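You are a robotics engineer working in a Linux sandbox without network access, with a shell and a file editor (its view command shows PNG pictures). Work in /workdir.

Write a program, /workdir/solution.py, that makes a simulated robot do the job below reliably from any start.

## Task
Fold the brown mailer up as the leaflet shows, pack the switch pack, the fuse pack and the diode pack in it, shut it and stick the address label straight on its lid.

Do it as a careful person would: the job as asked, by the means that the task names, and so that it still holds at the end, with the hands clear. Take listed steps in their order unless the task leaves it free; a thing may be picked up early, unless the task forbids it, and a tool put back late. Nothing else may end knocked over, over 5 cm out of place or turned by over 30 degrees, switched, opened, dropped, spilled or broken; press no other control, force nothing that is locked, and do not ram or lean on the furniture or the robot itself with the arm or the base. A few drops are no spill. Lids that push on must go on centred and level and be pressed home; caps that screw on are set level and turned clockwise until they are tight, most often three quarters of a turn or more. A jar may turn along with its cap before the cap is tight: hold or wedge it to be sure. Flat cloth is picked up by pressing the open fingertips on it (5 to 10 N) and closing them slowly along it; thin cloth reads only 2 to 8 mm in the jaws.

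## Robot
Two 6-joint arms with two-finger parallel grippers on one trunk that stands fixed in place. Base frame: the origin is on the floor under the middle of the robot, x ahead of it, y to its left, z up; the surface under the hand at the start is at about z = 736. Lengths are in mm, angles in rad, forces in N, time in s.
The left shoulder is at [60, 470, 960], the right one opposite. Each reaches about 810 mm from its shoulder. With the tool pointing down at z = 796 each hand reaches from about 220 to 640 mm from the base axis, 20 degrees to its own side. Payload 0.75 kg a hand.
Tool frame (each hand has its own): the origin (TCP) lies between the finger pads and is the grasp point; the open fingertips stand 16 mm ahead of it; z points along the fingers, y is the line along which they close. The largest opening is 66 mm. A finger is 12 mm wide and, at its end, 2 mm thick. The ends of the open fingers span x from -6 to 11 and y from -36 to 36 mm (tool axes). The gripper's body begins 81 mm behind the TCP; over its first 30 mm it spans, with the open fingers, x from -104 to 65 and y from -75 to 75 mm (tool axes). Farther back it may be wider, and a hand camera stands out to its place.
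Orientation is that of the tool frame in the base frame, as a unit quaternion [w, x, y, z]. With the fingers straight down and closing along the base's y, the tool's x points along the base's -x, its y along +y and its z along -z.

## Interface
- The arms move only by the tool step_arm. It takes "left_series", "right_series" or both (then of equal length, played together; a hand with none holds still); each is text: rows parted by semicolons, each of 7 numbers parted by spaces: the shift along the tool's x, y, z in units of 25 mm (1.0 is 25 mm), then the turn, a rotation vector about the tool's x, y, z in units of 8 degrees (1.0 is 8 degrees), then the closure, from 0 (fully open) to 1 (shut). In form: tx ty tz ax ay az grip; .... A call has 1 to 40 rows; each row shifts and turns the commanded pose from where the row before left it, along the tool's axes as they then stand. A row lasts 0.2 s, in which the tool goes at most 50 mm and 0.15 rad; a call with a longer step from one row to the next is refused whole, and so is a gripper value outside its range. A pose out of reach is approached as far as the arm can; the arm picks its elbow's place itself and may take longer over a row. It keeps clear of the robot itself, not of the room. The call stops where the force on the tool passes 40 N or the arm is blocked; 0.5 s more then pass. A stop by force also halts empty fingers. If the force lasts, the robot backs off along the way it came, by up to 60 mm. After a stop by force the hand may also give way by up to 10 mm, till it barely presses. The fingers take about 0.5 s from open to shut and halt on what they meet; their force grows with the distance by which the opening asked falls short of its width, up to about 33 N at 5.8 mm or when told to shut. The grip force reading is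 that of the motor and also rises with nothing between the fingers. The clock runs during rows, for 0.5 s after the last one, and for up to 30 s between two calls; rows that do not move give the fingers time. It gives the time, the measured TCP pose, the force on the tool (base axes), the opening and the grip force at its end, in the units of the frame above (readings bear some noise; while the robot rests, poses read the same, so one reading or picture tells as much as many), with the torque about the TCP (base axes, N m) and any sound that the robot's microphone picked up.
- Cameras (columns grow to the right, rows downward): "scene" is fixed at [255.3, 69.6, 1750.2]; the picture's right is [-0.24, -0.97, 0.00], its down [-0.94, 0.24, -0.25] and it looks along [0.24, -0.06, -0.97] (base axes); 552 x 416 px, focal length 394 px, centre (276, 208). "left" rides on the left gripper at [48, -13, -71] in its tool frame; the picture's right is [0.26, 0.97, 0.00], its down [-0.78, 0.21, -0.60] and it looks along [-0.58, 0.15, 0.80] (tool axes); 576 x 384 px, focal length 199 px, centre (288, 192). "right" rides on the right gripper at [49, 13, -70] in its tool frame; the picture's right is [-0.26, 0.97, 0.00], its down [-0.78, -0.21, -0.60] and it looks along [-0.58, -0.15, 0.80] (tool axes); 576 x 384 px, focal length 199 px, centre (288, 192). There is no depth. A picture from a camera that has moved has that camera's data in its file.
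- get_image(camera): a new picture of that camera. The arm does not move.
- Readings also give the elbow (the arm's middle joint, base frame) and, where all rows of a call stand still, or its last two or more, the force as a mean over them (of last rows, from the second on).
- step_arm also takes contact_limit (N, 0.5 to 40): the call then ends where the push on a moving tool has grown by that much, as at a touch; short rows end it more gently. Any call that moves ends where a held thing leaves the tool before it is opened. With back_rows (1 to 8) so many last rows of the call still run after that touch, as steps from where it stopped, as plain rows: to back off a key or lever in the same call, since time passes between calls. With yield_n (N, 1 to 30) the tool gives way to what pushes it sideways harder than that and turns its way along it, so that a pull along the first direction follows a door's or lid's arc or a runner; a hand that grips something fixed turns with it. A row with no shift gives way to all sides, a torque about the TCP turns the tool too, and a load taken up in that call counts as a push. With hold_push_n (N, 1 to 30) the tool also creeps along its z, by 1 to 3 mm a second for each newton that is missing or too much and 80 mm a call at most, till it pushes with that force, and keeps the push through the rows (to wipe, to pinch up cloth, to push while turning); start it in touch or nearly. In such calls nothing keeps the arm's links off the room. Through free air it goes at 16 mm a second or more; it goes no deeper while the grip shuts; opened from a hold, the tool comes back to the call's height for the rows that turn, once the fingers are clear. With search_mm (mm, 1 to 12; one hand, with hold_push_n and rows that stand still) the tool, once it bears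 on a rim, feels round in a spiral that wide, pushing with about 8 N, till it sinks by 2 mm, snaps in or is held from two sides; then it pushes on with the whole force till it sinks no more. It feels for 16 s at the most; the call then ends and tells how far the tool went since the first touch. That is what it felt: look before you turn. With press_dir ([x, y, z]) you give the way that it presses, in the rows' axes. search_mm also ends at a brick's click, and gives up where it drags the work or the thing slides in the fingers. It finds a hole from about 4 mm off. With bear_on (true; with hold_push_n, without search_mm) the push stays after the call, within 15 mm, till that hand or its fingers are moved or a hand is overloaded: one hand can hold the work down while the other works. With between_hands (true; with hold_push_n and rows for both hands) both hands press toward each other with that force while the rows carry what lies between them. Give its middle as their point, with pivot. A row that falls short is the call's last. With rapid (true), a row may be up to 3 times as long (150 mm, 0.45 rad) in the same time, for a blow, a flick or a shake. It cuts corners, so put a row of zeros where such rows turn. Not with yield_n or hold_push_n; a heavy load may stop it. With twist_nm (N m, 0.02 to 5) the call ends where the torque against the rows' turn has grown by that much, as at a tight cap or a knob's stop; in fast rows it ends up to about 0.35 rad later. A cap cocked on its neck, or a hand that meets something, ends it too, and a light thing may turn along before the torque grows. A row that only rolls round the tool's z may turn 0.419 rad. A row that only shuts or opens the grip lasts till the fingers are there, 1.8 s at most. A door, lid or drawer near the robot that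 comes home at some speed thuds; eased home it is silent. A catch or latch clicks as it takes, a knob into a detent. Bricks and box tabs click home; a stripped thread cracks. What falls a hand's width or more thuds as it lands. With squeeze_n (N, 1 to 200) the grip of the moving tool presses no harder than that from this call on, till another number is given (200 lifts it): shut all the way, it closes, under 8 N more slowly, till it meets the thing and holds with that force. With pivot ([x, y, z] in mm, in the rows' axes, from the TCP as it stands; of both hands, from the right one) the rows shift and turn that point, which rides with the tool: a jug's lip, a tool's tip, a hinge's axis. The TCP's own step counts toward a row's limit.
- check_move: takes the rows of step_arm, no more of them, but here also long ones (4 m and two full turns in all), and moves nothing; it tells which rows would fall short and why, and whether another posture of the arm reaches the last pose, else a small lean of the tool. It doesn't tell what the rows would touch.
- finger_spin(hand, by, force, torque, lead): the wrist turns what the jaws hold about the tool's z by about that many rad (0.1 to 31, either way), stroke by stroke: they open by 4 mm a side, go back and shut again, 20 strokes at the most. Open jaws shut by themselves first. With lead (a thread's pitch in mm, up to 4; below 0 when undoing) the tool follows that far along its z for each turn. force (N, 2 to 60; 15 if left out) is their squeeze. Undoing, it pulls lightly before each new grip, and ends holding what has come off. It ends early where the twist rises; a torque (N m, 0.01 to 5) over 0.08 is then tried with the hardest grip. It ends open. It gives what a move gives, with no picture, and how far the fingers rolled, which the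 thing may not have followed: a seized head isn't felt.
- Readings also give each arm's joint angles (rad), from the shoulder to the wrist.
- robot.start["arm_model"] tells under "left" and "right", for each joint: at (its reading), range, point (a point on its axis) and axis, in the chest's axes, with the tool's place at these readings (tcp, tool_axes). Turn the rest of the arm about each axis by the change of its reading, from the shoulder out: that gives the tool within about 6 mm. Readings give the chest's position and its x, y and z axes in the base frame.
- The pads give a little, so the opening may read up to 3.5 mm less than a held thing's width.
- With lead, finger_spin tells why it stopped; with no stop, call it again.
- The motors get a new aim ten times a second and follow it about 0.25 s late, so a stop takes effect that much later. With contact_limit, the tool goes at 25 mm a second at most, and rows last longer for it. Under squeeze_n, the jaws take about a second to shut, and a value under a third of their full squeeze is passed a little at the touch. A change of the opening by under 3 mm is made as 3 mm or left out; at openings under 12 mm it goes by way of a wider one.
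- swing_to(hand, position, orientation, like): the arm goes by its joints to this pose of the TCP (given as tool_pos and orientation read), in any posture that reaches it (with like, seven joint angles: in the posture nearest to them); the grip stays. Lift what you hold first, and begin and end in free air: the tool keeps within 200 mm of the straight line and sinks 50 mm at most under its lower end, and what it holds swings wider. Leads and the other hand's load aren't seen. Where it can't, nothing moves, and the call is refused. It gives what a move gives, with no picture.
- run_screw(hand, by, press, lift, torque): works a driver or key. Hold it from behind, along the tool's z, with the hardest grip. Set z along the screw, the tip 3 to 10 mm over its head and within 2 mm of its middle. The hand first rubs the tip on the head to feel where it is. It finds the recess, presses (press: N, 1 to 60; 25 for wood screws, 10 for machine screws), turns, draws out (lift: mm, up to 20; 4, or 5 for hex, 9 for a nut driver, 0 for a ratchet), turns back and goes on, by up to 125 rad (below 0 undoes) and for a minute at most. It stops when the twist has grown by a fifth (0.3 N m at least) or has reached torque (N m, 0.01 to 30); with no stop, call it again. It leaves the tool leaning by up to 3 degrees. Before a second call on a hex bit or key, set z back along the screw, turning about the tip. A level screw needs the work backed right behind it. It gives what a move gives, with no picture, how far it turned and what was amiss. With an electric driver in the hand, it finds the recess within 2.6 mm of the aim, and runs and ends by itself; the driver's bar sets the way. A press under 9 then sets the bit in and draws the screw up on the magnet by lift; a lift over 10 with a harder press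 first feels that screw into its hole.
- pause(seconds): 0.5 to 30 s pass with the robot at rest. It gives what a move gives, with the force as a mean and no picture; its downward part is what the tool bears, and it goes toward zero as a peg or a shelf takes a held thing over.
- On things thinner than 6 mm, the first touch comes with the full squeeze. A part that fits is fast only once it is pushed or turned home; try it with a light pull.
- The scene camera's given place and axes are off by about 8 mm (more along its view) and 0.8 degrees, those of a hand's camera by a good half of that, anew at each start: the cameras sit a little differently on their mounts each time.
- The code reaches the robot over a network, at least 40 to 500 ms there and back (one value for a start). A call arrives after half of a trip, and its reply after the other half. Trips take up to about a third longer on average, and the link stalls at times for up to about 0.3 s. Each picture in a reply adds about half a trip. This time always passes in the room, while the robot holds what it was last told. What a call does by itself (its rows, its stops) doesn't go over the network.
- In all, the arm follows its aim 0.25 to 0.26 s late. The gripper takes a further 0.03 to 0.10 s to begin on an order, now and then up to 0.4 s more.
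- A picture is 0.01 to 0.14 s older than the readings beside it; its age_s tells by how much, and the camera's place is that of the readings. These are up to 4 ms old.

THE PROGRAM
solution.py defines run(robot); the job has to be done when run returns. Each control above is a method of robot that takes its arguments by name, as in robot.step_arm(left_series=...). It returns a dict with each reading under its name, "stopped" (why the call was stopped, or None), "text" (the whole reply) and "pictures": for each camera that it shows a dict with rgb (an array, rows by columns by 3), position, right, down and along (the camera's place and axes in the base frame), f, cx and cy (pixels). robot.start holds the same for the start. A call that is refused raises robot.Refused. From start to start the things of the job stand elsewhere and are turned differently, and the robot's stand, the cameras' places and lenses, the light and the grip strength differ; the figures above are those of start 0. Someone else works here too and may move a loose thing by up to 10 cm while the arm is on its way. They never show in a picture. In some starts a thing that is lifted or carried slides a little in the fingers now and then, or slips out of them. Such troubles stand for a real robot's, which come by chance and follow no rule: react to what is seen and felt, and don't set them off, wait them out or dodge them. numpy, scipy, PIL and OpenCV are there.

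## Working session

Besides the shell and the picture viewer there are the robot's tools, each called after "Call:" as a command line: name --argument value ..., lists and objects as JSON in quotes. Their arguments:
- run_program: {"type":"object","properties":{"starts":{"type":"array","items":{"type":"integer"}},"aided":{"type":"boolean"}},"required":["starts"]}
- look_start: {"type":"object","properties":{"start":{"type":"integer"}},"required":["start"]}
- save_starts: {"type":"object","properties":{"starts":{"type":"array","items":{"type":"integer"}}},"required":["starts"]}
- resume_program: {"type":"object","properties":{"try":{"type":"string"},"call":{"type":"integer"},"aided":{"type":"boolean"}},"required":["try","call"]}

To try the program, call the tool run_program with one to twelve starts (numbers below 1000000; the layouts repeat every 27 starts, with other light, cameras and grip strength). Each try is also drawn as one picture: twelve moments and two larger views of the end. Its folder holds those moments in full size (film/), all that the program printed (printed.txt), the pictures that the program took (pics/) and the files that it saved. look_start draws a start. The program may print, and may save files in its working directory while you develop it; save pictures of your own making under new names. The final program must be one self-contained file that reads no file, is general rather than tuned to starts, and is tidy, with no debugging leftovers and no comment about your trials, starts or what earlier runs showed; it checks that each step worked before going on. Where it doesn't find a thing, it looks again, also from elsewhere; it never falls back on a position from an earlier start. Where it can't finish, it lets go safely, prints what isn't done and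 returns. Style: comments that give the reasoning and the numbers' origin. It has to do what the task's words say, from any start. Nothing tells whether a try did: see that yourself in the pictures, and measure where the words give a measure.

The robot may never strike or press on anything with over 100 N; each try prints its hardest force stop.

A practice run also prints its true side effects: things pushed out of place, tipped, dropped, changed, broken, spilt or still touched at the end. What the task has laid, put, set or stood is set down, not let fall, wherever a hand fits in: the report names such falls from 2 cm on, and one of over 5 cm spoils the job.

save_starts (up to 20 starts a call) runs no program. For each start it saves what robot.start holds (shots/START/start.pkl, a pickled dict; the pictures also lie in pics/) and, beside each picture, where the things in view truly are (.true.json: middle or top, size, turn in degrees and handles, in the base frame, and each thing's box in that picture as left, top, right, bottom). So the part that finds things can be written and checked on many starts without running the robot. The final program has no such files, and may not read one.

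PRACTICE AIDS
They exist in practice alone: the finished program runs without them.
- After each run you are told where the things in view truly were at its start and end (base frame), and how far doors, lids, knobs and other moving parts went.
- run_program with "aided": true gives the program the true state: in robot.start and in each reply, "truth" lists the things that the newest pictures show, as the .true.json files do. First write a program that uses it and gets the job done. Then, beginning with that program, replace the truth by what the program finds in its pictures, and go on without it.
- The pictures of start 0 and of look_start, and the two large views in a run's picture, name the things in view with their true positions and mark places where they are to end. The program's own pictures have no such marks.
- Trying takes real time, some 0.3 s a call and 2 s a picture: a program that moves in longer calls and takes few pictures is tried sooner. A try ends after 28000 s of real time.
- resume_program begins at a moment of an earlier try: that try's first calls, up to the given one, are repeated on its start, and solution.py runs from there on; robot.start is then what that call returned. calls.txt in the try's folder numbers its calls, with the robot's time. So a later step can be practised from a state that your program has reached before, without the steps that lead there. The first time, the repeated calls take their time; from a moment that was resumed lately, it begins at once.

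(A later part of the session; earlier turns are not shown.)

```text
truly, at the end (base frame, mm): brown mailer middle [414.0, -196.0, 741.0], turned 11.0 degrees; switch pack middle [253.0, 214.0, 747.0], turned -11.0 degrees; brown mailer inside top [413.0, -192.0, 743.0], turned 11.0 degrees; fuse pack middle [454.0, 244.0, 747.0], turned 138.0 degrees; diode pack middle [556.0, 251.0, 747.0], turned 59.0 degrees; address label middle [511.0, 141.0, 815.0], turned -103.0 degrees; brown mailer lid middle [383.0, -35.0, 741.0], turned to 0.1 degrees (shut 90.0, open 0.0); brown mailer back wall middle [398.0, -114.0, 741.0], turned to 0.0 degrees (shut 90.0, open 0.0); brown mailer right lid wing middle [476.0, -17.0, 741.0], turned to 0.0 degrees (shut 90.0, open 0.0); brown mailer front wall middle [429.0, -277.0, 741.0], turned to 0.2 degrees (shut 90.0, open 0.0); brown mailer tuck flap middle [368.0, 42.0, 741.0], turned to 0.0 degrees (shut 90.0, open 0.0); brown mailer right back ear middle [499.0, -97.0, 741.0], turned to 0.0 degrees (shut 90.0, open 0.0); brown mailer left lid wing middle [289.0, -53.0, 741.0], turned to 0.0 degrees (shut 90.0, open 0.0); brown mailer left outer wall middle [301.0, -218.0, 741.0], turned to 0.1 degrees (shut 90.0, open 0.0); brown mailer left front ear middle [328.0, -296.0, 741.0], turned to -0.0 degrees (shut 90.0, open 0.0); brown mailer left back ear middle [297.0, -135.0, 741.0], turned to 0.0 degrees (shut 90.0, open 0.0)
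truly, parts that move: brown mailer front wall turns from 90 (shut) to 0 (open) degrees: 0 at the start, 0 to 0.5 on the way, 0.2 at the end; brown mailer left front ear turns from 90 (shut) to 0 (open) degrees: -0 at the start, -0.1 to -0 on the way, -0 at the end; brown mailer left outer wall turns from 90 (shut) to 0 (open) degrees: -0 at the start, -0 to 0.1 on the way, 0.1 at the end; brown mailer left wall top turns from 90 (shut) to 0 (open) degrees: -0 at the start, -0.1 to -0 on the way, -0.1 at the end; brown mailer back wall turns from 90 (shut) to 0 (open) degrees: -0 at the start, -0 to 0.1 on the way, 0 at the end; brown mailer right front ear turns from 90 (shut) to 0 (open) degrees: -0 at the start, -0 to -0 on the way, -0 at the end; brown mailer left back ear turns from 90 (shut) to 0 (open) degrees: 0 at the start, 0 to 0 on the way, 0 at the end; brown mailer left inner wall turns from 90 (shut) to 0 (open) degrees: -0 at the start, -0 to -0 on the way, -0 at the end
test

start 43: the program crashed; ended at 1450 s after 675 calls; force stops 0; side effects: none; picture: runs/107_start43/film.png
truly, at the start (base frame, mm): brown mailer middle [369.0, -177.0, 745.0], turned -93.0 degrees; switch pack middle [350.0, 144.0, 752.0], turned 66.0 degrees; brown mailer inside top [373.0, -177.0, 747.0], turned -93.0 degrees; fuse pack middle [280.0, 39.0, 752.0], turned -117.0 degrees; diode pack middle [448.0, 97.0, 752.0], turned 146.0 degrees; address label middle [530.0, 132.0, 819.0], turned -115.0 degrees; brown mailer front wall middle [286.0, -172.0, 745.0], turned to 0.0 degrees (shut 90.0, open 0.0); brown mailer left front ear middle [293.0, -70.0, 745.0], turned to -0.0 degrees (shut 90.0, open 0.0); brown mailer left outer wall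 middle [375.0, -62.0, 745.0], turned to -0.0 degrees (shut 90.0, open 0.0); brown mailer left inner wall middle [380.0, 7.0, 745.0], turned to -0.0 degrees (shut 90.0, open 0.0); brown mailer left wall top middle [378.0, -27.0, 745.0], turned to -0.0 degrees (shut 90.0, open 0.0); brown mailer back wall middle [452.0, -182.0, 745.0], turned to -0.0 degrees (shut 90.0, open 0.0); brown mailer right front ear middle [281.0, -274.0, 745.0], turned to -0.0 degrees (shut 90.0, open 0.0); brown mailer left back ear middle [456.0, -79.0, 745.0], turned to 0.0 degrees (shut 90.0, open 0.0); brown mailer right outer wall middle [362.0, -292.0, 745.0], turned to -0.0 degrees (shut 90.0, open 0.0); brown mailer right back ear middle [444.0, -284.0, 745.0], turned to 0.0 degrees (shut 90.0, open 0.0)
truly, at the end (base frame, mm): brown mailer middle [419.0, -151.0, 745.0], turned -137.0 degrees; address label middle [410.0, -163.0, 808.0], turned -133.0 degrees; thumb screw middle [382.0, -625.0, 802.0], turned -96.0 degrees; case cover middle [386.0, -728.0, 803.0], turned -96.0 degrees; thumb screw middle [367.0, -766.0, 802.0], turned -96.0 degrees; grip clip middle [437.0, -697.0, 787.0], turned -96.0 degrees; torch body middle [386.0, -728.0, 781.0], turned -96.0 degrees; scrap tray middle [226.0, -909.0, 756.0], turned -96.0 degrees; dead battery middle [425.0, -936.0, 759.0], turned -90.0 degrees
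truly, parts that move: brown mailer front wall turns from 90 (shut) to 0 (open) degrees: 0 at the start, 0 to 136.5 on the way, 89.2 at the end; brown mailer left front ear turns from 90 (shut) to 0 (open) degrees: -0 at the start, -2.4 to 135.2 on the way, 89.4 at the end; brown mailer left outer wall turns from 90 (shut) to 0 (open) degrees: -0 at the start, -0 to 90.4 on the way, 89.6 at the end; brown mailer left inner wall turns from 90 (shut) to 0 (open) degrees: -0 at the start, -0.3 to 98 on the way, 87.5 at the end; brown mailer left wall top turns from 90 (shut) to 0 (open) degrees: -0 at the start, -0.1 to 107.7 on the way, 91.8 at the end; brown mailer back wall turns from 90 (shut) to 0 (open) degrees: -0 at the start, -0 to 138.6 on the way, 91.2 at the end; brown mailer right front ear turns from 90 (shut) to 0 (open) degrees: -0 at the start, -2.4 to 130.8 on the way, 89.4 at the end; brown mailer left back ear turns from 90 (shut) to 0 (open) degrees: 0 at the start, -0.9 to 144.1 on the way, 89.4 at the end
The mailer is packed, shut and labelled.
test

start 44: the program crashed; ended at 1521 s after 716 calls; force stops 0; side effects: none; picture: runs/107_start44/film.png
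truly, at the start (base frame, mm): brown mailer middle [391.0, -250.0, 741.0], turned -43.0 degrees; switch pack middle [385.0, 54.0, 747.0], turned -99.0 degrees; brown mailer inside top [393.0, -247.0, 742.0], turned -43.0 degrees; fuse pack middle [395.0, 162.0, 747.0], turned -154.0 degrees; diode pack middle [508.0, 96.0, 747.0], turned -83.0 degrees; address label middle [587.0, 139.0, 815.0], turned -124.0 degrees; brown mailer back wall middle [447.0, -188.0, 741.0], turned to -0.0 degrees (shut 90.0, open 0.0); brown mailer front wall middle [335.0, -311.0, 741.0], turned to 0.0 degrees (shut 90.0, open 0.0); brown mailer left outer wall middle [306.0, -172.0, 741.0], turned to -0.0 degrees (shut 90.0, open 0.0); brown mailer right outer wall middle [475.0, -327.0, 741.0], turned to -0.0 degrees (shut 90.0, open 0.0); brown mailer left back ear middle [370.0, -120.0, 741.0], turned to 0.0 degrees (shut 90.0, open 0.0); brown mailer right back ear middle [521.0, -259.0, 741.0], turned to 0.0 degrees (shut 90.0, open 0.0); brown mailer left front ear middle [260.0, -240.0, 741.0], turned to -0.0 degrees (shut 90.0, open 0.0); brown mailer right front ear middle [411.0, -379.0, 741.0], turned to -0.0 degrees (shut 90.0, open 0.0); brown mailer left wall top middle [280.0, -148.0, 741.0], turned to -0.0 degrees (shut 90.0, open 0.0); brown mailer right wall top middle [501.0, -351.0, 741.0], turned to -0.0 degrees (shut 90.0, open 0.0)
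truly, at the end (base frame, mm): brown mailer middle [397.0, -181.0, 741.0], turned -140.0 degrees; switch pack middle [433.0, -158.0, 750.0], turned -52.0 degrees; brown mailer inside top [400.0, -184.0, 742.0], turned -140.0 degrees; fuse pack middle [402.0, -179.0, 750.0], turned -53.0 degrees; diode pack middle [367.0, -206.0, 750.0], turned -51.0 degrees; address label middle [587.0, 139.0, 815.0], turned -124.0 degrees; brown mailer tuck flap middle [411.0, -197.0, 922.0], turned to 43.4 degrees (shut 90.0, open 0.0); brown mailer left lid wing middle [467.0, -153.0, 852.0], turned to 90.4 degrees (shut 90.0, open 0.0); brown mailer front wall middle [364.0, -141.0, 772.0], turned to 89.4 degrees (shut 90.0, open 0.0); brown mailer right lid wing middle [357.0, -245.0, 852.0], turned to 89.9 degrees (shut 90.0, open 0.0); brown mailer left wall top middle [459.0, -130.0, 804.0], turned to 80.9 degrees (shut 90.0, open 0.0); brown mailer lid middle [427.0, -216.0, 854.0], turned to 3.6 degrees (shut 90.0, open 0.0); brown mailer left inner wall middle [456.0, -132.0, 774.0], turned to 98.4 degrees (shut 90.0, open 0.0); brown mailer left outer wall middle [462.0, -128.0, 773.0], turned to 89.6 degrees (shut 90.0, open 0.0); brown mailer right wall top middle [336.0, -232.0, 804.0], turned to 87.7 degrees (shut 90.0, open 0.0); brown mailer right inner wall middle [339.0, -230.0, 773.0], turned to 91.7 degrees (shut 90.0, open 0.0)
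truly, parts that move: brown mailer back wall turns from 90 (shut) to 0 (open) degrees: -0 at the start, -0 to 141.1 on the way, 91.2 at the end; brown mailer front wall turns from 90 (shut) to 0 (open) degrees: 0 at the start, -0.1 to 136.1 on the way, 89.4 at the end; brown mailer left outer wall turns from 90 (shut) to 0 (open) degrees: -0 at the start, -0 to 90.4 on the way, 89.6 at the end; brown mailer right outer wall turns from 90 (shut) to 0 (open) degrees: -0 at the start, -0 to 90.4 on the way, 89.6 at the end; brown mailer left back ear turns from 90 (shut) to 0 (open) degrees: 0 at the start, -0.9 to 141.2 on the way, 89.5 at the end; brown mailer right back ear turns from 90 (shut) to 0 (open) degrees: 0 at the start, -10.1 to 140.8 on the way, 89.4 at the end; brown mailer left front ear turns from 90 (shut) to 0 (open) degrees: -0 at the start, -2.1 to 129.9 on the way, 89.5 at the end; brown mailer right front ear turns from 90 (shut) to 0 (open) degrees: -0 at the start, -2.1 to 127.6 on the way, 89.4 at the end
test

start 45: the program crashed; ended at 1572 s after 719 calls; force stops 0; side effects: none; picture: runs/107_start45/film.png
truly, at the start (base frame, mm): brown mailer middle [349.0, -214.0, 736.0], turned -88.0 degrees; switch pack middle [371.0, 64.0, 743.0], turned -17.0 degrees; brown mailer inside top [353.0, -214.0, 738.0], turned -88.0 degrees; fuse pack middle [402.0, 150.0, 743.0], turned 17.0 degrees; diode pack middle [485.0, -15.0, 743.0], turned -68.0 degrees; address label middle [591.0, 110.0, 810.0], turned -122.0 degrees; brown mailer back wall middle [432.0, -211.0, 736.0], turned to -0.0 degrees (shut 90.0, open 0.0); brown mailer front wall middle [266.0, -216.0, 736.0], turned to 0.0 degrees (shut 90.0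, open 0.0); brown mailer right outer wall middle [352.0, -329.0, 736.0], turned to -0.0 degrees (shut 90.0, open 0.0); brown mailer left outer wall middle [346.0, -99.0, 736.0], turned to -0.0 degrees (shut 90.0, open 0.0); brown mailer right back ear middle [434.0, -314.0, 736.0], turned to 0.0 degrees (shut 90.0, open 0.0); brown mailer left back ear middle [428.0, -109.0, 736.0], turned to 0.0 degrees (shut 90.0, open 0.0); brown mailer right front ear middle [270.0, -319.0, 736.0], turned to -0.0 degrees (shut 90.0, open 0.0); brown mailer left front ear middle [265.0, -114.0, 736.0], turned to -0.0 degrees (shut 90.0, open 0.0); brown mailer right wall top middle [353.0, -364.0, 736.0], turned to -0.0 degrees (shut 90.0, open 0.0); brown mailer left wall top middle [345.0, -64.0, 736.0], turned to -0.0 degrees (shut 90.0, open 0.0)
truly, at the end (base frame, mm): address label middle [444.0, -129.0, 799.0], turned -132.0 degrees; thumb screw middle [417.0, -641.0, 793.0], turned -95.0 degrees; case cover middle [422.0, -744.0, 794.0], turned -95.0 degrees; thumb screw middle [404.0, -782.0, 793.0], turned -95.0 degrees; grip clip middle [472.0, -712.0, 778.0], turned -95.0 degrees; torch body middle [422.0, -744.0, 771.0], turned -95.0 degrees; scrap tray middle [265.0, -926.0, 747.0], turned -95.0 degrees
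truly, parts that move: brown mailer back wall turns from 90 (shut) to 0 (open) degrees: -0 at the start, -0 to 139.7 on the way, 91.2 at the end; brown mailer front wall turns from 90 (shut) to 0 (open) degrees: 0 at the start, -0.4 to 135.9 on the way, 89.2 at the end; brown mailer right outer wall turns from 90 (shut) to 0 (open) degrees: -0 at the start, -0 to 90.4 on the way, 89.6 at the end; brown mailer left outer wall turns from 90 (shut) to 0 (open) degrees: -0 at the start, -0 to 90.4 on the way, 89.6 at the end; brown mailer right back ear turns from 90 (shut) to 0 (open) degrees: 0 at the start, -7.1 to 142.4 on the way, 89.5 at the end; brown mailer left back ear turns from 90 (shut) to 0 (open) degrees: 0 at the start, -0.9 to 143.8 on the way, 89.4 at the end; brown mailer right front ear turns from 90 (shut) to 0 (open) degrees: -0 at the start, -1.9 to 149.7 on the way, 89.4 at the end; brown mailer left front ear turns from 90 (shut) to 0 (open) degrees: -0 at the start, -1.9 to 132 on the way, 89.4 at the end
The mailer is packed, shut and labelled.
test

start 49: the program crashed; ended at 1637 s after 778 calls; force stops 0; side effects: none; picture: runs/107_start49/film.png
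truly, at the start (base frame, mm): brown mailer middle [359.0, -180.0, 733.0], turned -52.0 degrees; switch pack middle [293.0, 75.0, 739.0], turned -25.0 degrees; brown mailer inside top [362.0, -177.0, 734.0], turned -52.0 degrees; fuse pack middle [444.0, 155.0, 739.0], turned 133.0 degrees; diode pack middle [285.0, 176.0, 739.0], turned 164.0 degrees; address label middle [537.0, 183.0, 807.0], turned -72.0 degrees; brown mailer left outer wall middle [288.0, -89.0, 733.0], turned to -0.0 degrees (shut 90.0, open 0.0); brown mailer left back ear middle [360.0, -49.0, 733.0], turned to 0.0 degrees (shut 90.0, open 0.0); brown mailer left wall top middle [267.0, -61.0, 733.0], turned to -0.0 degrees (shut 90.0, open 0.0); brown mailer back wall middle [424.0, -129.0, 733.0], turned to -0.0 degrees (shut 90.0, open 0.0); brown mailer left front ear middle [231.0, -149.0, 733.0], turned to -0.0 degrees (shut 90.0, open 0.0); brown mailer left inner wall middle [246.0, -34.0, 733.0], turned to -0.0 degrees (shut 90.0, open 0.0); brown mailer front wall middle [293.0, -230.0, 733.0], turned to 0.0 degrees (shut 90.0, open 0.0); brown mailer left lid wing middle [430.0, -4.0, 733.0], turned to 0.0 degrees (shut 90.0, open 0.0); brown mailer lid middle [489.0, -79.0, 733.0], turned to -0.0 degrees (shut 90.0, open 0.0); brown mailer right back ear middle [486.0, -211.0, 733.0], turned to 0.0 degrees (shut 90.0, open 0.0)
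truly, at the end (base frame, mm): brown mailer middle [347.0, -127.0, 733.0], turned -96.0 degrees; switch pack middle [355.0, -84.0, 742.0], turned 171.0 degrees; brown mailer inside top [351.0, -127.0, 734.0], turned -96.0 degrees; fuse pack middle [356.0, -121.0, 742.0], turned 172.0 degrees; diode pack middle [348.0, -166.0, 742.0], turned -6.0 degrees; address label middle [537.0, 183.0, 807.0], turned -72.0 degrees; brown mailer tuck flap middle [393.0, -131.0, 924.0], turned to 0.0 degrees (shut 90.0, open 0.0); brown mailer left lid wing middle [400.0, -37.0, 846.0], turned to 13.5 degrees (shut 90.0, open 0.0); brown mailer left wall top middle [355.0, -47.0, 796.0], turned to 82.5 degrees (shut 90.0, open 0.0); brown mailer left outer wall middle [355.0, -44.0, 765.0], turned to 89.6 degrees (shut 90.0, open 0.0); brown mailer left inner wall middle [354.0, -51.0, 766.0], turned to 96.8 degrees (shut 90.0, open 0.0); brown mailer lid middle [396.0, -132.0, 846.0], turned to 0.9 degrees (shut 90.0, open 0.0); brown mailer right lid wing middle [366.0, -201.0, 845.0], turned to 89.0 degrees (shut 90.0, open 0.0); brown mailer back wall middle [398.0, -132.0, 765.0], turned to 90.8 degrees (shut 90.0, open 0.0); brown mailer front wall middle [295.0, -122.0, 764.0], turned to 89.9 degrees (shut 90.0, open 0.0); brown mailer right wall top middle [339.0, -207.0, 796.0], turned to 91.2 degrees (shut 90.0, open 0.0)
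truly, parts that move: brown mailer left outer wall turns from 90 (shut) to 0 (open) degrees: -0 at the start, -0 to 90.4 on the way, 89.6 at the end; brown mailer left back ear turns from 90 (shut) to 0 (open) degrees: 0 at the start, -6.3 to 142.6 on the way, 89.5 at the end; brown mailer left wall top turns from 90 (shut) to 0 (open) degrees: -0 at the start, -0 to 82.5 on the way, 82.5 at the end; brown mailer back wall turns from 90 (shut) to 0 (open) degrees: -0 at the start, -0 to 138.9 on the way, 90.8 at the end; brown mailer left front ear turns from 90 (shut) to 0 (open) degrees: -0 at the start, -2 to 133.9 on the way, 89.5 at the end; brown mailer left inner wall turns from 90 (shut) to 0 (open) degrees: -0 at the start, -0 to 99 on the way, 96.8 at the end; brown mailer front wall turns from 90 (shut) to 0 (open) degrees: 0 at the start, -0.1 to 135.9 on the way, 89.9 at the end; brown mailer left lid wing turns from 90 (shut) to 0 (open) degrees: 0 at the start, -2.6 to 20.4 on the way, 13.5 at the end
test

start 50: the program crashed; ended at 1978 s after 878 calls; force stops 0; side effects: none; picture: runs/107_start50/film.png
truly, at the start (base frame, mm): brown mailer middle [606.0, -180.0, 750.0], turned -66.0 degrees; switch pack middle [385.0, 97.0, 757.0], turned 58.0 degrees; brown mailer inside top [610.0, -178.0, 752.0], turned -66.0 degrees; fuse pack middle [453.0, 189.0, 757.0], turned -57.0 degrees; diode pack middle [383.0, -25.0, 757.0], turned 25.0 degrees; address label middle [527.0, 185.0, 824.0], turned -72.0 degrees; label feeder middle [584.0, 204.0, 786.0], turned -72.0 degrees; brown mailer left front ear middle [490.0, -120.0, 750.0], turned to -0.0 degrees (shut 90.0, open 0.0); brown mailer left inner wall middle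 [531.0, -12.0, 750.0], turned to -0.0 degrees (shut 90.0, open 0.0); brown mailer front wall middle [531.0, -214.0, 750.0], turned to 0.0 degrees (shut 90.0, open 0.0); brown mailer left wall top middle [545.0, -43.0, 750.0], turned to -0.0 degrees (shut 90.0, open 0.0); brown mailer left outer wall middle [559.0, -75.0, 750.0], turned to -0.0 degrees (shut 90.0, open 0.0); brown mailer right front ear middle [574.0, -307.0, 750.0], turned to -0.0 degrees (shut 90.0, open 0.0); brown mailer left back ear middle [639.0, -53.0, 750.0], turned to 0.0 degrees (shut 90.0, open 0.0)
truly, at the end (base frame, mm): address label middle [468.0, 74.0, 813.0], turned -49.0 degrees; brown mailer left wall top middle [411.0, 150.0, 813.0], turned to 84.8 degrees (shut 90.0, open 0.0); brown mailer left outer wall middle [409.0, 153.0, 782.0], turned to 89.6 degrees (shut 90.0, open 0.0); brown mailer left inner wall middle [413.0, 147.0, 783.0], turned to 94.5 degrees (shut 90.0, open 0.0); label feeder middle [584.0, 204.0, 786.0], turned -72.0 degrees
truly, parts that move: brown mailer left front ear turns from 90 (shut) to 0 (open) degrees: -0 at the start, -2.2 to 131.7 on the way, 89.4 at the end; brown mailer left inner wall turns from 90 (shut) to 0 (open) degrees: -0 at the start, -0.1 to 97.5 on the way, 94.5 at the end; brown mailer front wall turns from 90 (shut) to 0 (open) degrees: 0 at the start, -0.1 to 136.2 on the way, 89.2 at the end; brown mailer left wall top turns from 90 (shut) to 0 (open) degrees: -0 at the start, -0.1 to 137.5 on the way, 84.8 at the end; brown mailer left outer wall turns from 90 (shut) to 0 (open) degrees: -0 at the start, -0.2 to 90.4 on the way, 89.6 at the end; brown mailer right front ear turns from 90 (shut) to 0 (open) degrees: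 -0 at the start, -2.2 to 126 on the way, 89.4 at the end; brown mailer left back ear turns from 90 (shut) to 0 (open) degrees: 0 at the start, -7.4 to 141.8 on the way, 89.5 at the end; brown mailer left lid wing turns from 90 (shut) to 0 (open) degrees: 0 at the start, -2.5 to 146.2 on the way, 89.1 at the end
The mailer is packed, shut and labelled.
test
```

```bash
cd /workdir; N=16 W=170 ./k.sh 107
```

```text
== 107_start28
400 set R side up @404 > RBe77 Ro38 Rt71
460 948s STOP row 24 (left hand): the held thing left
== 107_start29
452 diode pack
   ! the diode pack is not in the hand.
534 crease tuck flap t @546 > tuck43
580 1153s STOP row 33 (right hand): the force on the t
556 shut lid @560 > lid31 tuck98 Lt94 Li85
   ! a move was cut short 
593 label pick601l
   ! the mailer has moved.
609 label
   ! the label is not in the hand.
621 label
   ! the mailer does not get to where it can be worked on.
640 label
   ! the mailer does not get to where it can be worked on.
647 label
   ! the mailer does not get to where it can be worked on.
== 107_start30
== 107_start36
== 107_start39
620 L wing @624 > Lw10
   ! it has not worked.
654 L wing @658 > 
   ! it has not worked.
== 107_start40
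592 L wing @596 > Lw74
   ! it has not worked.
651 crease tuck flap t @666 > tuck45
705 1580s STOP row 23 (right hand): the held thing lef
== 107_start41
83 tip blank up D D D @149 > 
   ! it has not worked.
182 tip blank up @186 > 
   ! it has not worked.
212 tip blank up > 
   ! there is no place on the table where the arms can do this.
219 tip blank up > 
   ! there is no place on the table where the arms can do this.
226 tip blank up > 
   ! there is no place on the table where the arms can do this.
233 tip blank up > 
   ! there is no place on the table where the arms can do this.
240 516s count:2698 < work:2684 < main:2879 < run:2831 GiveUp('6 tries to tip the blank up have failed')
== 107_start43
303 set R side up @307 > RBe80 Ro40 Rt74
351 743s STOP row 24 (left hand): the held thing left
495 diode pack
   ! the diode pack is not where it was.
== 107_start44
674 shut lid > 
   ! there is no place on the table where the arms can do this.
681 shut lid > 
   ! there is no place on the table where the arms can do this.
688 shut lid > 
   ! there is no place on the table where the arms can do this.
695 shut lid > 
   ! there is no place on the table where the arms can do this.
702 shut lid > 
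   ! there is no place on the table where the arms can do this.
709 shut lid > 
   ! there is no place on the table where the arms can do this.
716 1520s count:2698 < work:2684 < main:2879 < run:2831 GiveUp('6 tries to shut the lid have failed')
== 107_start45
548 L wing @552 > Lw82
   ! it has not worked.
580 L wing @584 > Lw75
   ! it has not worked.
== 107_start49
585 L wing @589 > Lw11
   ! it has not worked.
618 L wing @622 > 
   ! it has not worked.
647 L wing @651 > 
   ! it has not worked.
676 L wing @680 > 
   ! it has not worked.
709 L wing @713 > 
   ! it has not worked.
746 L wing @750 > 
   ! it has not worked.
778 1636s count:2698 < work:2684 < main:2879 < run:2831 GiveUp('6 tries to fold the left wing have failed')
== 107_start50
```

```bash
cd /workdir && cat > w.sh <<'EOF'
#!/bin/bash
# w.sh runs pattern : ways and outcomes of a step
cd /workdir; for d in runs/$1*; do grep -e engage -e FOLD -e ' look 2' $d/log.txt | awk '/ look /{l=$6} / engage /{$1=$2=$3="";e=l $0} /FOLD/{$1=$2=$3="";print e,$0;e=""}' | grep -e "$2" | sed "s/^/${d:5} /; s/_start/:/; s/ el0//g; s/ f0//g; s/\.[0-9]//g; s/  */ /g" | cut -c1-${W:-170}; done
EOF
chmod +x w.sh; ./w.sh '10[67]' 'L wing'; echo; ./w.sh '107' 'R wing'
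```

```text
106:32 (319,-4)/-89 L@[-112,169,0] az160 r90 f40 R@[28,-94,2] az-90 r270 664 L wing @668 > Lw92
106:33 (356,61)/-90 L@[-112,169,0] az170 r90 f40 R@[-20,-94,2] az-78 r90 630 L wing @635 > Lw91
106:37 (359,-77)/-89 L@[-112,169,0] az160 r270 f40 R@[28,-94,2] az-90 r270 521 L wing @527 > Lw92
106:38 (343,-117)/-89 L@[-112,169,0] az160 r270 f40 R@[28,-94,2] az-90 r270 571 L wing @575 > Lw90
106:42 (338,122)/-89 L@[-112,169,0] az160 r90 f40 R@[-20,-94,2] az-65 r90 657 L wing @662 > Lw81
106:42 (338,121)/-89 L@[-112,169,0] az160 r90 f40 R@[-20,-94,2] az-65 r90 694 L wing @698 > Lw91
106:46 (359,38)/-90 L@[-112,169,0] az170 r90 f40 R@[28,-94,2] az-90 r270 874 L wing @878 > Lw90
106:47 (420,79)/-59 L@[-112,169,0] az170 r90 f40 R@[-20,-94,2] az-65 r270 754 L wing t @768 > Lw90
106:48 (358,-61)/-90 L@[-112,169,0] az160 r90 f40 R@[28,-94,2] az-102 r90 585 L wing @589 > Lw88
107:28 (321,-77)/-88 L@[-112,169,0] az160 r270 f40 R@[28,-94,2] az-90 r270 674 L wing @678 > Lw91
107:29 (361,3)/-89 L@[-112,169,0] az160 r90 f40 R@[28,-94,2] az-90 r270 513 L wing @517 > Lw89
107:30 (362,99)/-88 L@[-112,169,0] az160 r90 f40 R@[-20,-94,2] az-65 r270 532 L wing @536 > Lw91
107:36 (320,-18)/-89 L@[-112,169,0] az160 r90 f40 R@[28,-94,2] az-90 r270 631 L wing @635 > Lw90
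107:39 (355,-159)/-79 L@[-112,169,0] az160 r270 f40 R@[28,-94,2] az-102 r90 620 L wing @624 > Lw10
107:39 (355,-161)/-80 L@[-112,169,0] az160 r270 f40 R@[28,-94,2] az-90 r270 654 L wing @658 >
107:39 (353,-163)/-80 L@[-112,169,0] az170 r270 f40 R@[55,-94,2] az-102 r270 689 L wing @693 > Lw92
107:40 (376,-19)/-90 L@[-112,169,0] az160 r90 f40 R@[28,-94,2] az-90 r270 592 L wing @596 > Lw74
107:40 (376,-19)/-90 L@[-112,169,0] az160 r90 f40 R@[28,-94,2] az-90 r270 625 L wing @629 > Lw86
107:43 (361,43)/-89 L@[-112,169,0] az160 r90 f40 R@[28,-94,2] az-90 r270 565 L wing @569 > Lw92
107:44 (342,-61)/-89 L@[-112,169,0] az160 r90 f40 R@[28,-94,2] az-90 r270 631 L wing @635 > Lw90
107:45 (358,-33)/-89 L@[-112,169,0] az160 r90 f40 R@[28,-94,2] az-90 r270 548 L wing @552 > Lw82
107:45 (359,-35)/-89 L@[-112,169,0] az160 r90 f40 R@[28,-94,2] az-90 r270 580 L wing @584 > Lw75
107:45 (360,-36)/-89 L@[-112,169,0] az160 r90 f40 R@[-20,-94,2] az-65 r270 614 L wing @618 > Lw88
107:49 (340,-118)/-88 L@[-112,169,0] az160 r270 f40 R@[28,-94,2] az-90 r270 585 L wing @589 > Lw11
107:49 (340,-119)/-89 L@[-112,169,0] az160 r270 f40 R@[28,-94,2] az-90 r270 618 L wing @622 >
107:49 (341,-121)/-90 L@[-112,169,0] az160 r270 f40 R@[28,-94,2] az-90 r270 647 L wing @651 >
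107:49 (343,-122)/-91 L@[-112,169,0] az160 r270 f40 R@[28,-94,2] az-102 r90 676 L wing @680 >
107:49 (344,-123)/-93 L@[-112,169,0] az160 r270 f40 R@[28,-94,2] az-90 r270 709 L wing @713 >
107:49 (343,-124)/-94 L@[-112,169,0] az150 r90 f40 R@[-20,-94,2] az-78 r90 746 L wing @750 >
107:50 (403,-40)/-89 L@[-112,169,0] az150 r270 f40 R@[-20,-94,2] az-78 r90 772 L wing @777 > Lw89

107:28 (320,-78)/-90 R@[112,169,0] az10 r270 f40 L@[-55,-94,2] az-102 r90 627 R wing t t @651 > Rw90
107:29 (359,2)/-90 R@[112,169,0] az20 r270 f40 L@[-28,-94,2] az-90 r90 481 R wing t @495 > Rw90
107:30 (359,97)/-90 R@[112,169,0] az20 r90 f40 L@[-55,-94,2] az-90 r270 495 R wing t @513 > Rw89
107:36 (320,-19)/-90 R@[112,169,0] az20 r270 f40 L@[-28,-94,2] az-90 r270 595 R wing t @612 > Rw90
107:39 (357,-160)/-80 R@[112,169,0] az30 r270 f40 L@[-28,-94,2] az-128 r90 582 R wing t @599 > Rw92
107:40 (378,-19)/-90 R@[112,169,0] az20 r270 f40 L@[-28,-94,2] az-90 r90 559 R wing t @573 > Rw90
107:43 (359,42)/-89 R@[112,169,0] az20 r270 f40 L@[-28,-94,2] az-90 r90 533 R wing t @548 > Rw90
107:44 (341,-62)/-89 R@[112,169,0] az10 r270 f40 L@[-55,-94,2] az-90 r90 585 R wing t @611 > Rw90
107:45 (359,-34)/-90 R@[112,169,0] az10 r270 f40 L@[-28,-94,2] az-90 r90 514 R wing t @529 > Rw89
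107:49 (338,-120)/-90 R@[112,169,0] az10 r270 f40 L@[-55,-94,2] az-102 r90 549 R wing t @564 > Rw89
107:50 (402,-42)/-90 R@[112,169,0] az20 r270 f40 L@[-55,-94,2] az-90 r270 740 R wing t @754 > Rw92
```

```bash
cd /workdir/dev && python3 tr4.py 107_start49 565 580; echo;  python3 tr4.py 107_start49 590 612; echo; python3 tr4.py 107_start45 585 608; echo; python3 tr4.py 107_start39 634 648; grep ' look ' ../runs/107_start49/log.txt | awk '$1>=560 && $1<=620' | sed 's/RBe.*Li90//' | cut -c1-190
```

```text
565 M0,2,2/0/0 l -67,-53,84 e-3,-2,-4 f-16,-8,2 w32 r 143,77,132 e2,-1,-1 f2,-15,5 w0
566 M0,2,2/0/0 l -62,-51,88 e2,0,0 f-16,-9,1 w32 r 143,77,132 e2,-1,-1 f1,-14,5 w0
567 M0,2,2/0/0 l -53,-52,45 e2,-1,1 f-16,-6,4 w32 r 143,77,132 e2,-1,-1 f1,-14,5 w0
568 M0,2,2/0/0 l -54,-52,47 e1,0,3 f20,9,-5 w32 r 143,77,132 e2,-1,-1 f2,-15,5 w0
569 M0,2,2/0/0 l -56,-51,45 e-1,1,1 f2,1,3 w32 r 143,77,132 e2,-1,-1 f3,-15,6 w0
570 M0,3,3/0/1 l -57,-51,44 e-2,1,0 f14,7,8 w2 r 143,77,132 e2,-1,-1 f1,-15,5 w0
571 M0,3,3/0/1 l -57,-51,44 e-2,1,0 f12,7,9 w2 r 143,77,132 e2,-1,-1 f2,-16,5 w0
574 M1,4,3/1/1 l -56,-51,43 e-2,1,0 f11,7,9 w2 r 143,79,134 e1,1,0 f-2,17,-8 w0
575 M1,4,3/1/1 l -56,-51,43 e-2,1,0 f13,7,10 w2 r 120,61,115 e2,2,-1 f0,5,4 w0
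576 M1,4,3/1/1 l -56,-51,43 e-2,1,0 f12,8,9 w2 r 117,59,117 e-1,0,1 f-1,12,-10 w0
577 M1,4,3/1/1 l -56,-51,43 e-2,1,0 f12,8,9 w2 r 113,54,116 e0,0,1 f-1,15,-9 w0 Rw2
578 M-1,7,4/3/2 l -56,-52,43 e-2,0,0 f1,2,7 w2 r 38,43,115 e-70,14,-14 f-3,8,-11 w29 Rw146
579 M-1,7,4/3/2 l -56,-52,43 e-2,0,0 f2,1,7 w2 r 106,29,130 e-2,0,0 f-2,8,-10 w66 Rw89
580 M-1,6,2/3/0 l -57,-52,90 e3,1,2 f14,7,-5 w32 r 106,29,130 e-2,0,0 f-2,8,-11 w66

590 M-1,4,2/0/0 l -143,78,140 e-2,1,2 f-8,-13,4 w0 r 28,-52,90 e0,0,1 f-6,4,1 w32
591 M-1,4,2/0/0 l -143,78,140 e-2,1,2 f-7,-13,4 w0 r 29,-52,42 e1,-1,-2 f-3,2,4 w32
592 M-1,3,3/0/1 l -143,78,140 e-2,1,2 f-7,-12,5 w0 r 29,-52,42 e1,0,-2 f-8,9,7 w2
593 M-1,3,3/0/1 l -143,78,140 e-2,1,2 f-7,-13,3 w0 r 29,-52,42 e1,0,0 f-1,3,15 w2
596 M1,4,3/-1/1 l -143,77,143 e-2,0,3 f11,17,-7 w0 r 30,-51,42 e1,0,0 f-3,3,15 w2
597 M1,4,3/-1/1 l -120,58,119 e-1,-1,2 f0,2,4 w0 r 30,-51,42 e1,0,0 f-2,2,14 w2 Lw1
598 M1,4,3/-1/1 l -119,58,116 e1,-1,-1 f-8,-10,4 w0 r 30,-51,42 e1,0,0 f-2,2,14 w2
599 M1,4,3/-1/1 l -117,61,120 e2,2,2 f1,2,-6 w0 r 30,-51,42 e1,0,0 f-3,2,13 w2
600 M1,4,3/-2/1 l -118,62,120 e1,2,2 f12,15,-8 w0 r 30,-51,42 e1,0,0 f-2,3,13 w2
601 M1,4,3/-2/1 l -119,61,119 e0,2,2 f12,15,-8 w0 r 30,-51,42 e1,0,0 f-1,2,12 w2
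602 M1,4,3/-2/1 l -121,59,118 e-1,0,0 f11,16,-8 w0 r 30,-51,42 e1,0,0 f-2,3,13 w2
603 M1,4,3/-2/1 l -117,55,111 e-4,0,-4 f-6,-6,4 w0 r 30,-51,42 e1,0,0 f-1,3,14 w2 Lw4
604 M2,5,4/-2/2 l -40,41,112 e65,12,-28 f11,10,-8 w29 r 30,-52,42 e1,-1,0 f-4,3,15 w2 lid2 Lw11
605 M2,5,3/-2/2 l -107,27,137 e-2,-2,-3 f10,8,-8 w66 r 30,-52,42 e1,-1,0 f-4,3,15 w2
606 M2,4,2/-2/0 l -107,27,137 e-2,-2,-3 f9,7,-8 w66 r 33,-53,85 e3,-1,-2 f0,0,-9 w32
607 M2,4,2/-2/0 l -107,27,137 e-2,-2,-3 f9,7,-9 w66 r -2,-46,204 e1,-3,-3 f-11,7,0 w66
608 M2,4,2/-2/0 r -2,-46,204 e1,-3,-3 f-12,7,0 w66
612 M0,2,2/0/0

585 M2,5,2/-1/0 l -93,60,140 e0,1,1 f-10,-18,4 w52 r 29,-51,91 e1,1,2 f-15,9,-3 w32
586 M2,5,2/-1/0 l -93,60,140 e0,1,1 f-9,-18,4 w52 r 30,-51,43 e2,0,-1 f-2,2,4 w32
587 M2,5,2/-1/0 l -93,60,140 e0,1,1 f-9,-19,4 w52 r 28,-54,42 e0,-2,-2 f10,-6,4 w32
588 M2,5,2/-1/0 l -93,60,140 e0,1,1 f-9,-20,4 w52 r 24,-50,50 e-4,2,6 f-6,4,-7 w32
589 M2,5,2/-1/0 l -93,60,140 e0,1,1 f-9,-19,3 w52 r 30,-52,41 e2,0,-3 f0,1,3 w32
590 M2,5,2/-1/0 l -93,60,140 e0,1,1 f-9,-19,4 w52 r 28,-52,47 e0,-1,3 f-12,8,-6 w32
591 M2,5,2/-1/0 l -93,60,140 e0,1,1 f-10,-19,4 w52 r 28,-52,41 e0,0,-3 f13,-8,3 w32
592 M2,5,2/-1/0 l -93,60,140 e0,1,1 f-9,-19,4 w52 r 25,-49,48 e-3,2,4 f-7,5,-6 w32
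593 M2,8,3/-0/1 l -93,60,140 e0,1,1 f-10,-18,4 w52 r 25,-50,48 e-3,2,4 f-11,7,9 w2
594 M3,8,3/-0/2 l -93,60,140 e0,1,1 f-7,-19,5 w52 r 26,-51,48 e-2,1,0 f-11,8,4 w2
597 M3,5,3/-0/2 l -91,61,139 e1,1,-1 f-6,-10,3 w52 r 26,-53,50 e-2,1,0 f-11,7,4 w2
598 M3,5,3/-0/2 l -70,42,116 e1,1,-1 f2,6,3 w52 r 27,-53,50 e-2,1,0 f-11,7,3 w2
599 M3,5,3/-0/2 l -64,37,114 e1,1,-1 f2,6,3 w52 r 27,-53,50 e-2,1,0 f-11,8,3 w2
600 M4,5,3/-1/1 l -86,32,135 e19,0,-6 f8,9,-7 w66 r 28,-53,50 e-1,0,0 f-8,6,4 w2 Lw75
601 M4,5,3/-1/1 l -105,33,142 e0,2,1 f8,9,-7 w66 r 28,-53,50 e-1,0,0 f-9,6,4 w2
602 M4,4,2/-1/0 l -105,33,142 e0,2,1 f7,10,-8 w66 r 27,-53,99 e-1,0,4 f1,0,-7 w32
603 M4,4,2/-1/0 l -105,33,142 e0,2,1 f7,10,-8 w66 r -16,-48,218 e-1,0,3 f0,0,-7 w66
604 M4,4,2/-1/0 l -156,34,187 e0,1,1 f6,11,-5 w66 r -16,-48,218 e-1,0,3 f0,-1,-7 w66
608 M3,5,2/-1/0

634 M2,6,2/0/1 l -118,59,115 e1,-2,-2 f-12,-11,4 w0 r 29,-52,44 e0,-1,0 f-1,4,9 w2
635 M2,6,2/0/1 l -117,63,121 e2,3,4 f11,10,-8 w0 r 29,-52,44 e0,-1,0 f0,3,10 w2
636 M2,6,2/0/1 l -119,64,116 e-1,4,-1 f-2,-2,4 w0 r 29,-52,44 e0,-1,0 f-1,4,9 w2
637 M2,6,2/0/1 l -117,59,123 e1,-1,5 f14,13,-7 w0 r 29,-52,44 e0,-1,0 f-1,4,9 w2
638 M2,6,2/0/1 l -119,60,116 e-1,-1,-1 f1,1,4 w0 r 29,-52,44 e0,-1,0 f-1,3,8 w2
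639 M2,6,2/0/1 l -113,53,111 e0,-3,-4 f-5,-3,3 w0 r 29,-52,44 e0,-1,0 f-1,3,9 w2
640 M2,6,3/0/2 l -40,42,106 e65,14,-34 f-12,-5,5 w16 r 29,-52,44 e0,-1,0 f-3,3,10 w2 lid2 Lw9
641 M2,6,3/0/1 l -108,30,135 e-2,1,-5 f11,4,-7 w66 r 29,-52,44 e0,-1,0 f-3,4,11 w2
642 M2,6,2/0/0 l -108,30,135 e-2,1,-5 f11,4,-8 w66 r 25,-53,89 e0,-1,1 f2,0,-8 w32
643 M2,6,2/0/0 l -108,30,135 e-2,1,-5 f12,5,-8 w66 r -49,-53,234 e0,-1,-1 f-9,9,2 w66
644 M2,6,2/0/0 l -155,55,205 e1,-1,1 f-4,-2,2 w66 r -49,-52,234 e0,-1,-1 f-8,9,1 w66
648 M1,5,2/0/0
560 1178s look 1 fit211 (338.5,-120.0)/-90.3 F90 B90  | 
564 1189s look 2 fit293 (338.5,-120.0)/-90.2 F90 B90  | 
573 1200s look 1 fit129 (337.9,-119.2)/-90.8 F89 B90  | 
585 1225s look 2 fit520 (340.4,-118.8)/-88.6 F90 B90  | 
589 1236s look 2 fit432 (340.4,-118.7)/-88.4 F90 B90  | 
595 1244s look 1 fit129 (338.8,-117.1)/-87.2 F89 B90  | 
611 1276s look 2 fit420 (340.6,-119.0)/-89.2 F90 B90 lid2  Lw10 | 
613 1285s look 0 fit93 (344.0,-117.0)/-89.9 F90 B90 lid2  Lw10 | 
618 1294s look 2 fit530 (340.5,-119.8)/-89.4 F90 B90 lid2  Lw13 | 
```

```bash
cd /workdir/dev && cat > st6.py <<'EOF'
import sys,glob,pickle; sys.path[:0]=['/workdir']
from lib import *; from lp import entries
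np.set_printoptions(suppress=True,linewidth=200,precision=1)
R=[]
for d in sorted(glob.glob(f'/workdir/runs/{sys.argv[1]}*')):
    E=[e for e in entries(d.split('/')[-1]).values() if e['call']=='step_arm' and e['cmd'] and e['n']>56]
    for n in ('left','right'):
        prev=None;k=0
        for e in E:
            sent,q,sense,push,zero,trim,foot,mount=e['cmd'][n]
            rep=pose_of(Rotation.from_quat(np.roll(e[n+'_orientation'],-1)).as_matrix(),e[n+'_tool_pos'])
            j=backward(SHOULDER[n],rep)+zero; c=backward(SHOULDER[n],sent)+zero
            cur=dict(q=q,j=j,c=c,sense=sense,trim=trim.copy(),err=norm(apply(forward(SHOULDER[n],q),TIP)-apply(forward(SHOULDER[n],j),TIP)),run=d[-11:],n=n,N=e['n'])
            if prev and np.allclose(prev['q'],q,atol=1e-7) and not push.any():
                if abs(prev['c']-c).max()>1e-4 and abs(prev['trim']-trim).max()>0: k+=1; R.append((k,prev,cur))
            else: k=0
            prev=cur
pickle.dump(R,open('/tmp/settle.pkl','wb'))
for k in range(1,7):
    a=np.array([(p['err'],c['err']) for i,p,c in R if i==k]); print(k,len(a),'before',np.percentile(a[:,0],[10,50,90]),'after',np.percentile(a[:,1],[10,50,90]))
for J in range(6):
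    for flip in (0,1):
        D=np.array([(p['q'][J]-p['j'][J],c['j'][J]-p['j'][J],c['c'][J]-p['c'][J]) for i,p,c in R if abs(c['c'][J]-p['c'][J])>2e-4 and (p['sense'][J]*c['sense'][J]<0)==flip])*1000
        D*=np.sign(D[:,:1]); print('joint',J,'flip',flip,len(D),'off',np.percentile(D[:,0],[10,50,90]),'cmd',np.percentile(D[:,2],[10,50,90]),'left',np.percentile(D[:,0]-D[:,1],[10,25,50,75,90]))
EOF
python3 st6.py '10[67]'
```

```text
1 708 before [2.2 3.1 5.4] after [0.8 1.9 4.6]
2 259 before [2.1 3.3 6.6] after [0.9 2.4 5.5]
3 138 before [2.4 3.6 6.2] after [1.  2.6 5.9]
4 85 before [2.3 3.8 7.2] after [1.4 2.8 7.1]
5 62 before [2.1 3.9 7.9] after [1.4 3.5 6.2]
6 45 before [2.7 4.  7.2] after [1.6 3.4 7.7]
joint 0 flip 0 390 off [1.4 2.6 6. ] cmd [0.7 1.4 3.1] left [-1.8 -0.4  0.8  1.8  3.1]
joint 0 flip 1 354 off [1.4 2.5 5.4] cmd [3.8 6.2 8.9] left [-2.3 -0.9  0.7  1.6  2.6]
joint 1 flip 0 330 off [1.7 3.9 9.2] cmd [0.8 2.  5.7] left [-4.3 -1.8  0.1  1.7  3.2]
joint 1 flip 1 775 off [ 2.1  5.8 12.8] cmd [39.  53.3 63.9] left [-10.9  -7.2  -3.1   0.7   2.7]
joint 2 flip 0 563 off [ 2.5  6.7 14.7] cmd [1.3 3.5 7.4] left [-7.3 -2.6  0.8  3.8  6.5]
joint 2 flip 1 529 off [ 2.4  7.  16.5] cmd [11.9 17.4 24.8] left [-8.6 -4.2  0.1  4.4  8.3]
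joint 3 flip 0 180 off [ 4.2  6.2 15. ] cmd [2.1 3.3 7.3] left [-6.1 -2.6  0.6  3.6  6.6]
joint 3 flip 1 216 off [ 4.4  6.5 14.5] cmd [ 6.3  8.5 12.2] left [-7.4 -4.  -0.8  2.1  6. ]
joint 4 flip 0 334 off [ 3.5  5.9 11.6] cmd [1.8 3.  5.8] left [-6.8 -3.   0.6  3.6  6.2]
joint 4 flip 1 427 off [ 3.5  6.1 11.6] cmd [ 6.6 10.4 14.2] left [-7.9 -4.5 -0.6  3.1  5.5]
joint 5 flip 0 68 off [10.4 12.8 23.8] cmd [ 5.2  6.6 11.4] left [-7.7 -1.6  2.4  8.1 18.7]
joint 5 flip 1 84 off [10.7 13.5 19.8] cmd [ 9.9 12.5 15.7] left [-9.9 -4.9  0.2  5.1 12. ]
```

```bash
cd /workdir/dev && python3 - <<'EOF'
import pickle,numpy as np
np.set_printoptions(suppress=True,linewidth=200,precision=2)
R=pickle.load(open('/tmp/settle.pkl','rb'))
raw=lambda s:(s['j']-s['q']-s['trim'])*1000
for J in range(5):
  for flip in (0,1):
    D=np.array([(raw(p)[J],raw(c)[J],c['sense'][J]) for i,p,c in R if abs(c['c'][J]-p['c'][J])>2e-4 and (p['sense'][J]*c['sense'][J]<0)==flip])
    A=np.c_[D[:,0],D[:,2],np.ones(len(D))]; x=np.linalg.lstsq(A,D[:,1],rcond=None)[0]; print(J,flip,len(D),'gain,sense,const',x,'rms',D[:,1].std().round(1),(D[:,1]-A@x).std().round(1))
  D=np.array([(c['j'][J]-p['j'][J])*1000 for i,p,c in R if abs(c['c'][J]-p['c'][J])<2e-4]); print('  unmoved',len(D),D.std().round(1))
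import collections
G=collections.defaultdict(list)
for i,p,c in R:
    if p['sense'][1]*c['sense'][1]<0: G[c['run'],c['n']].append((raw(c)[1]*c['sense'][1],c['sense'][1]))
print([(k[0][-2:]+k[1][0],len(v),*[round(np.mean([a for a,s in v if s*d>0] or [0])) for d in (1,-1)]) for k,v in G.items()])
EOF
```

```text
0 0 390 gain,sense,const [ 1.08  1.06 -0.05] rms 5.3 1.8
0 1 354 gain,sense,const [ 0.74  0.66 -0.04] rms 2.9 2.0
  unmoved 553 1.2
1 0 330 gain,sense,const [ 0.72  1.54 -0.54] rms 4.9 3.4
1 1 775 gain,sense,const [ 0.66  5.56 -0.26] rms 7.4 6.2
  unmoved 192 2.9
2 0 563 gain,sense,const [ 0.83  2.09 -0.04] rms 9.4 5.3
2 1 529 gain,sense,const [ 0.89  3.62 -0.28] rms 10.5 7.5
  unmoved 205 7.3
3 0 180 gain,sense,const [ 0.56 -0.43  0.71] rms 9.8 7.2
3 1 216 gain,sense,const [ 0.75  2.85 -0.5 ] rms 8.2 6.7
  unmoved 901 3.5
4 0 334 gain,sense,const [ 0.81  1.78 -0.19] rms 7.2 5.0
4 1 427 gain,sense,const [ 0.82  3.65 -0.47] rms 6.9 5.4
  unmoved 536 4.3
[('30l', 1, 0, -3), ('32l', 13, 7, -4), ('32r', 49, 8, 5), ('33l', 16, -3, 4), ('33r', 23, 2, 2), ('36l', 15, 1, 7), ('36r', 5, 2, 1), ('37l', 7, -2, 6), ('37r', 7, 1, 3), ('38l', 9, -3, -2), ('38r', 9, -8, -1), ('42l', 27, -4, 5), ('42r', 20, -4, -5), ('46l', 24, 0, 1), ('46r', 19, 2, 0), ('47l', 17, 1, 7), ('47r', 55, -3, 17), ('48l', 8, -4, 1), ('48r', 10, -3, 6), ('28l', 17, -4, -3), ('28r', 17, 3, 0), ('29l', 13, 6, 1), ('30l', 7, 0, -4), ('30r', 7, 3, -2), ('36l', 36, -4, 9), ('36r', 8, 2, -2), ('39l', 29, -1, 1), ('39r', 32, -2, 6), ('40l', 42, 0, 3), ('40r', 25, -1, 3), ('41l', 4, 4, -2), ('41r', 1, -5, 0), ('43l', 20, 1, -1), ('43r', 7, 1, -2), ('44l', 46, 1, 9), ('44r', 17, 0, 2), ('45l', 18, 0, 4), ('45r', 15, 2, 5), ('49l', 18, -6, 8), ('49r', 19, 1, -2), ('50l', 22, 0, -1), ('50r', 21, 2, 0)]
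```

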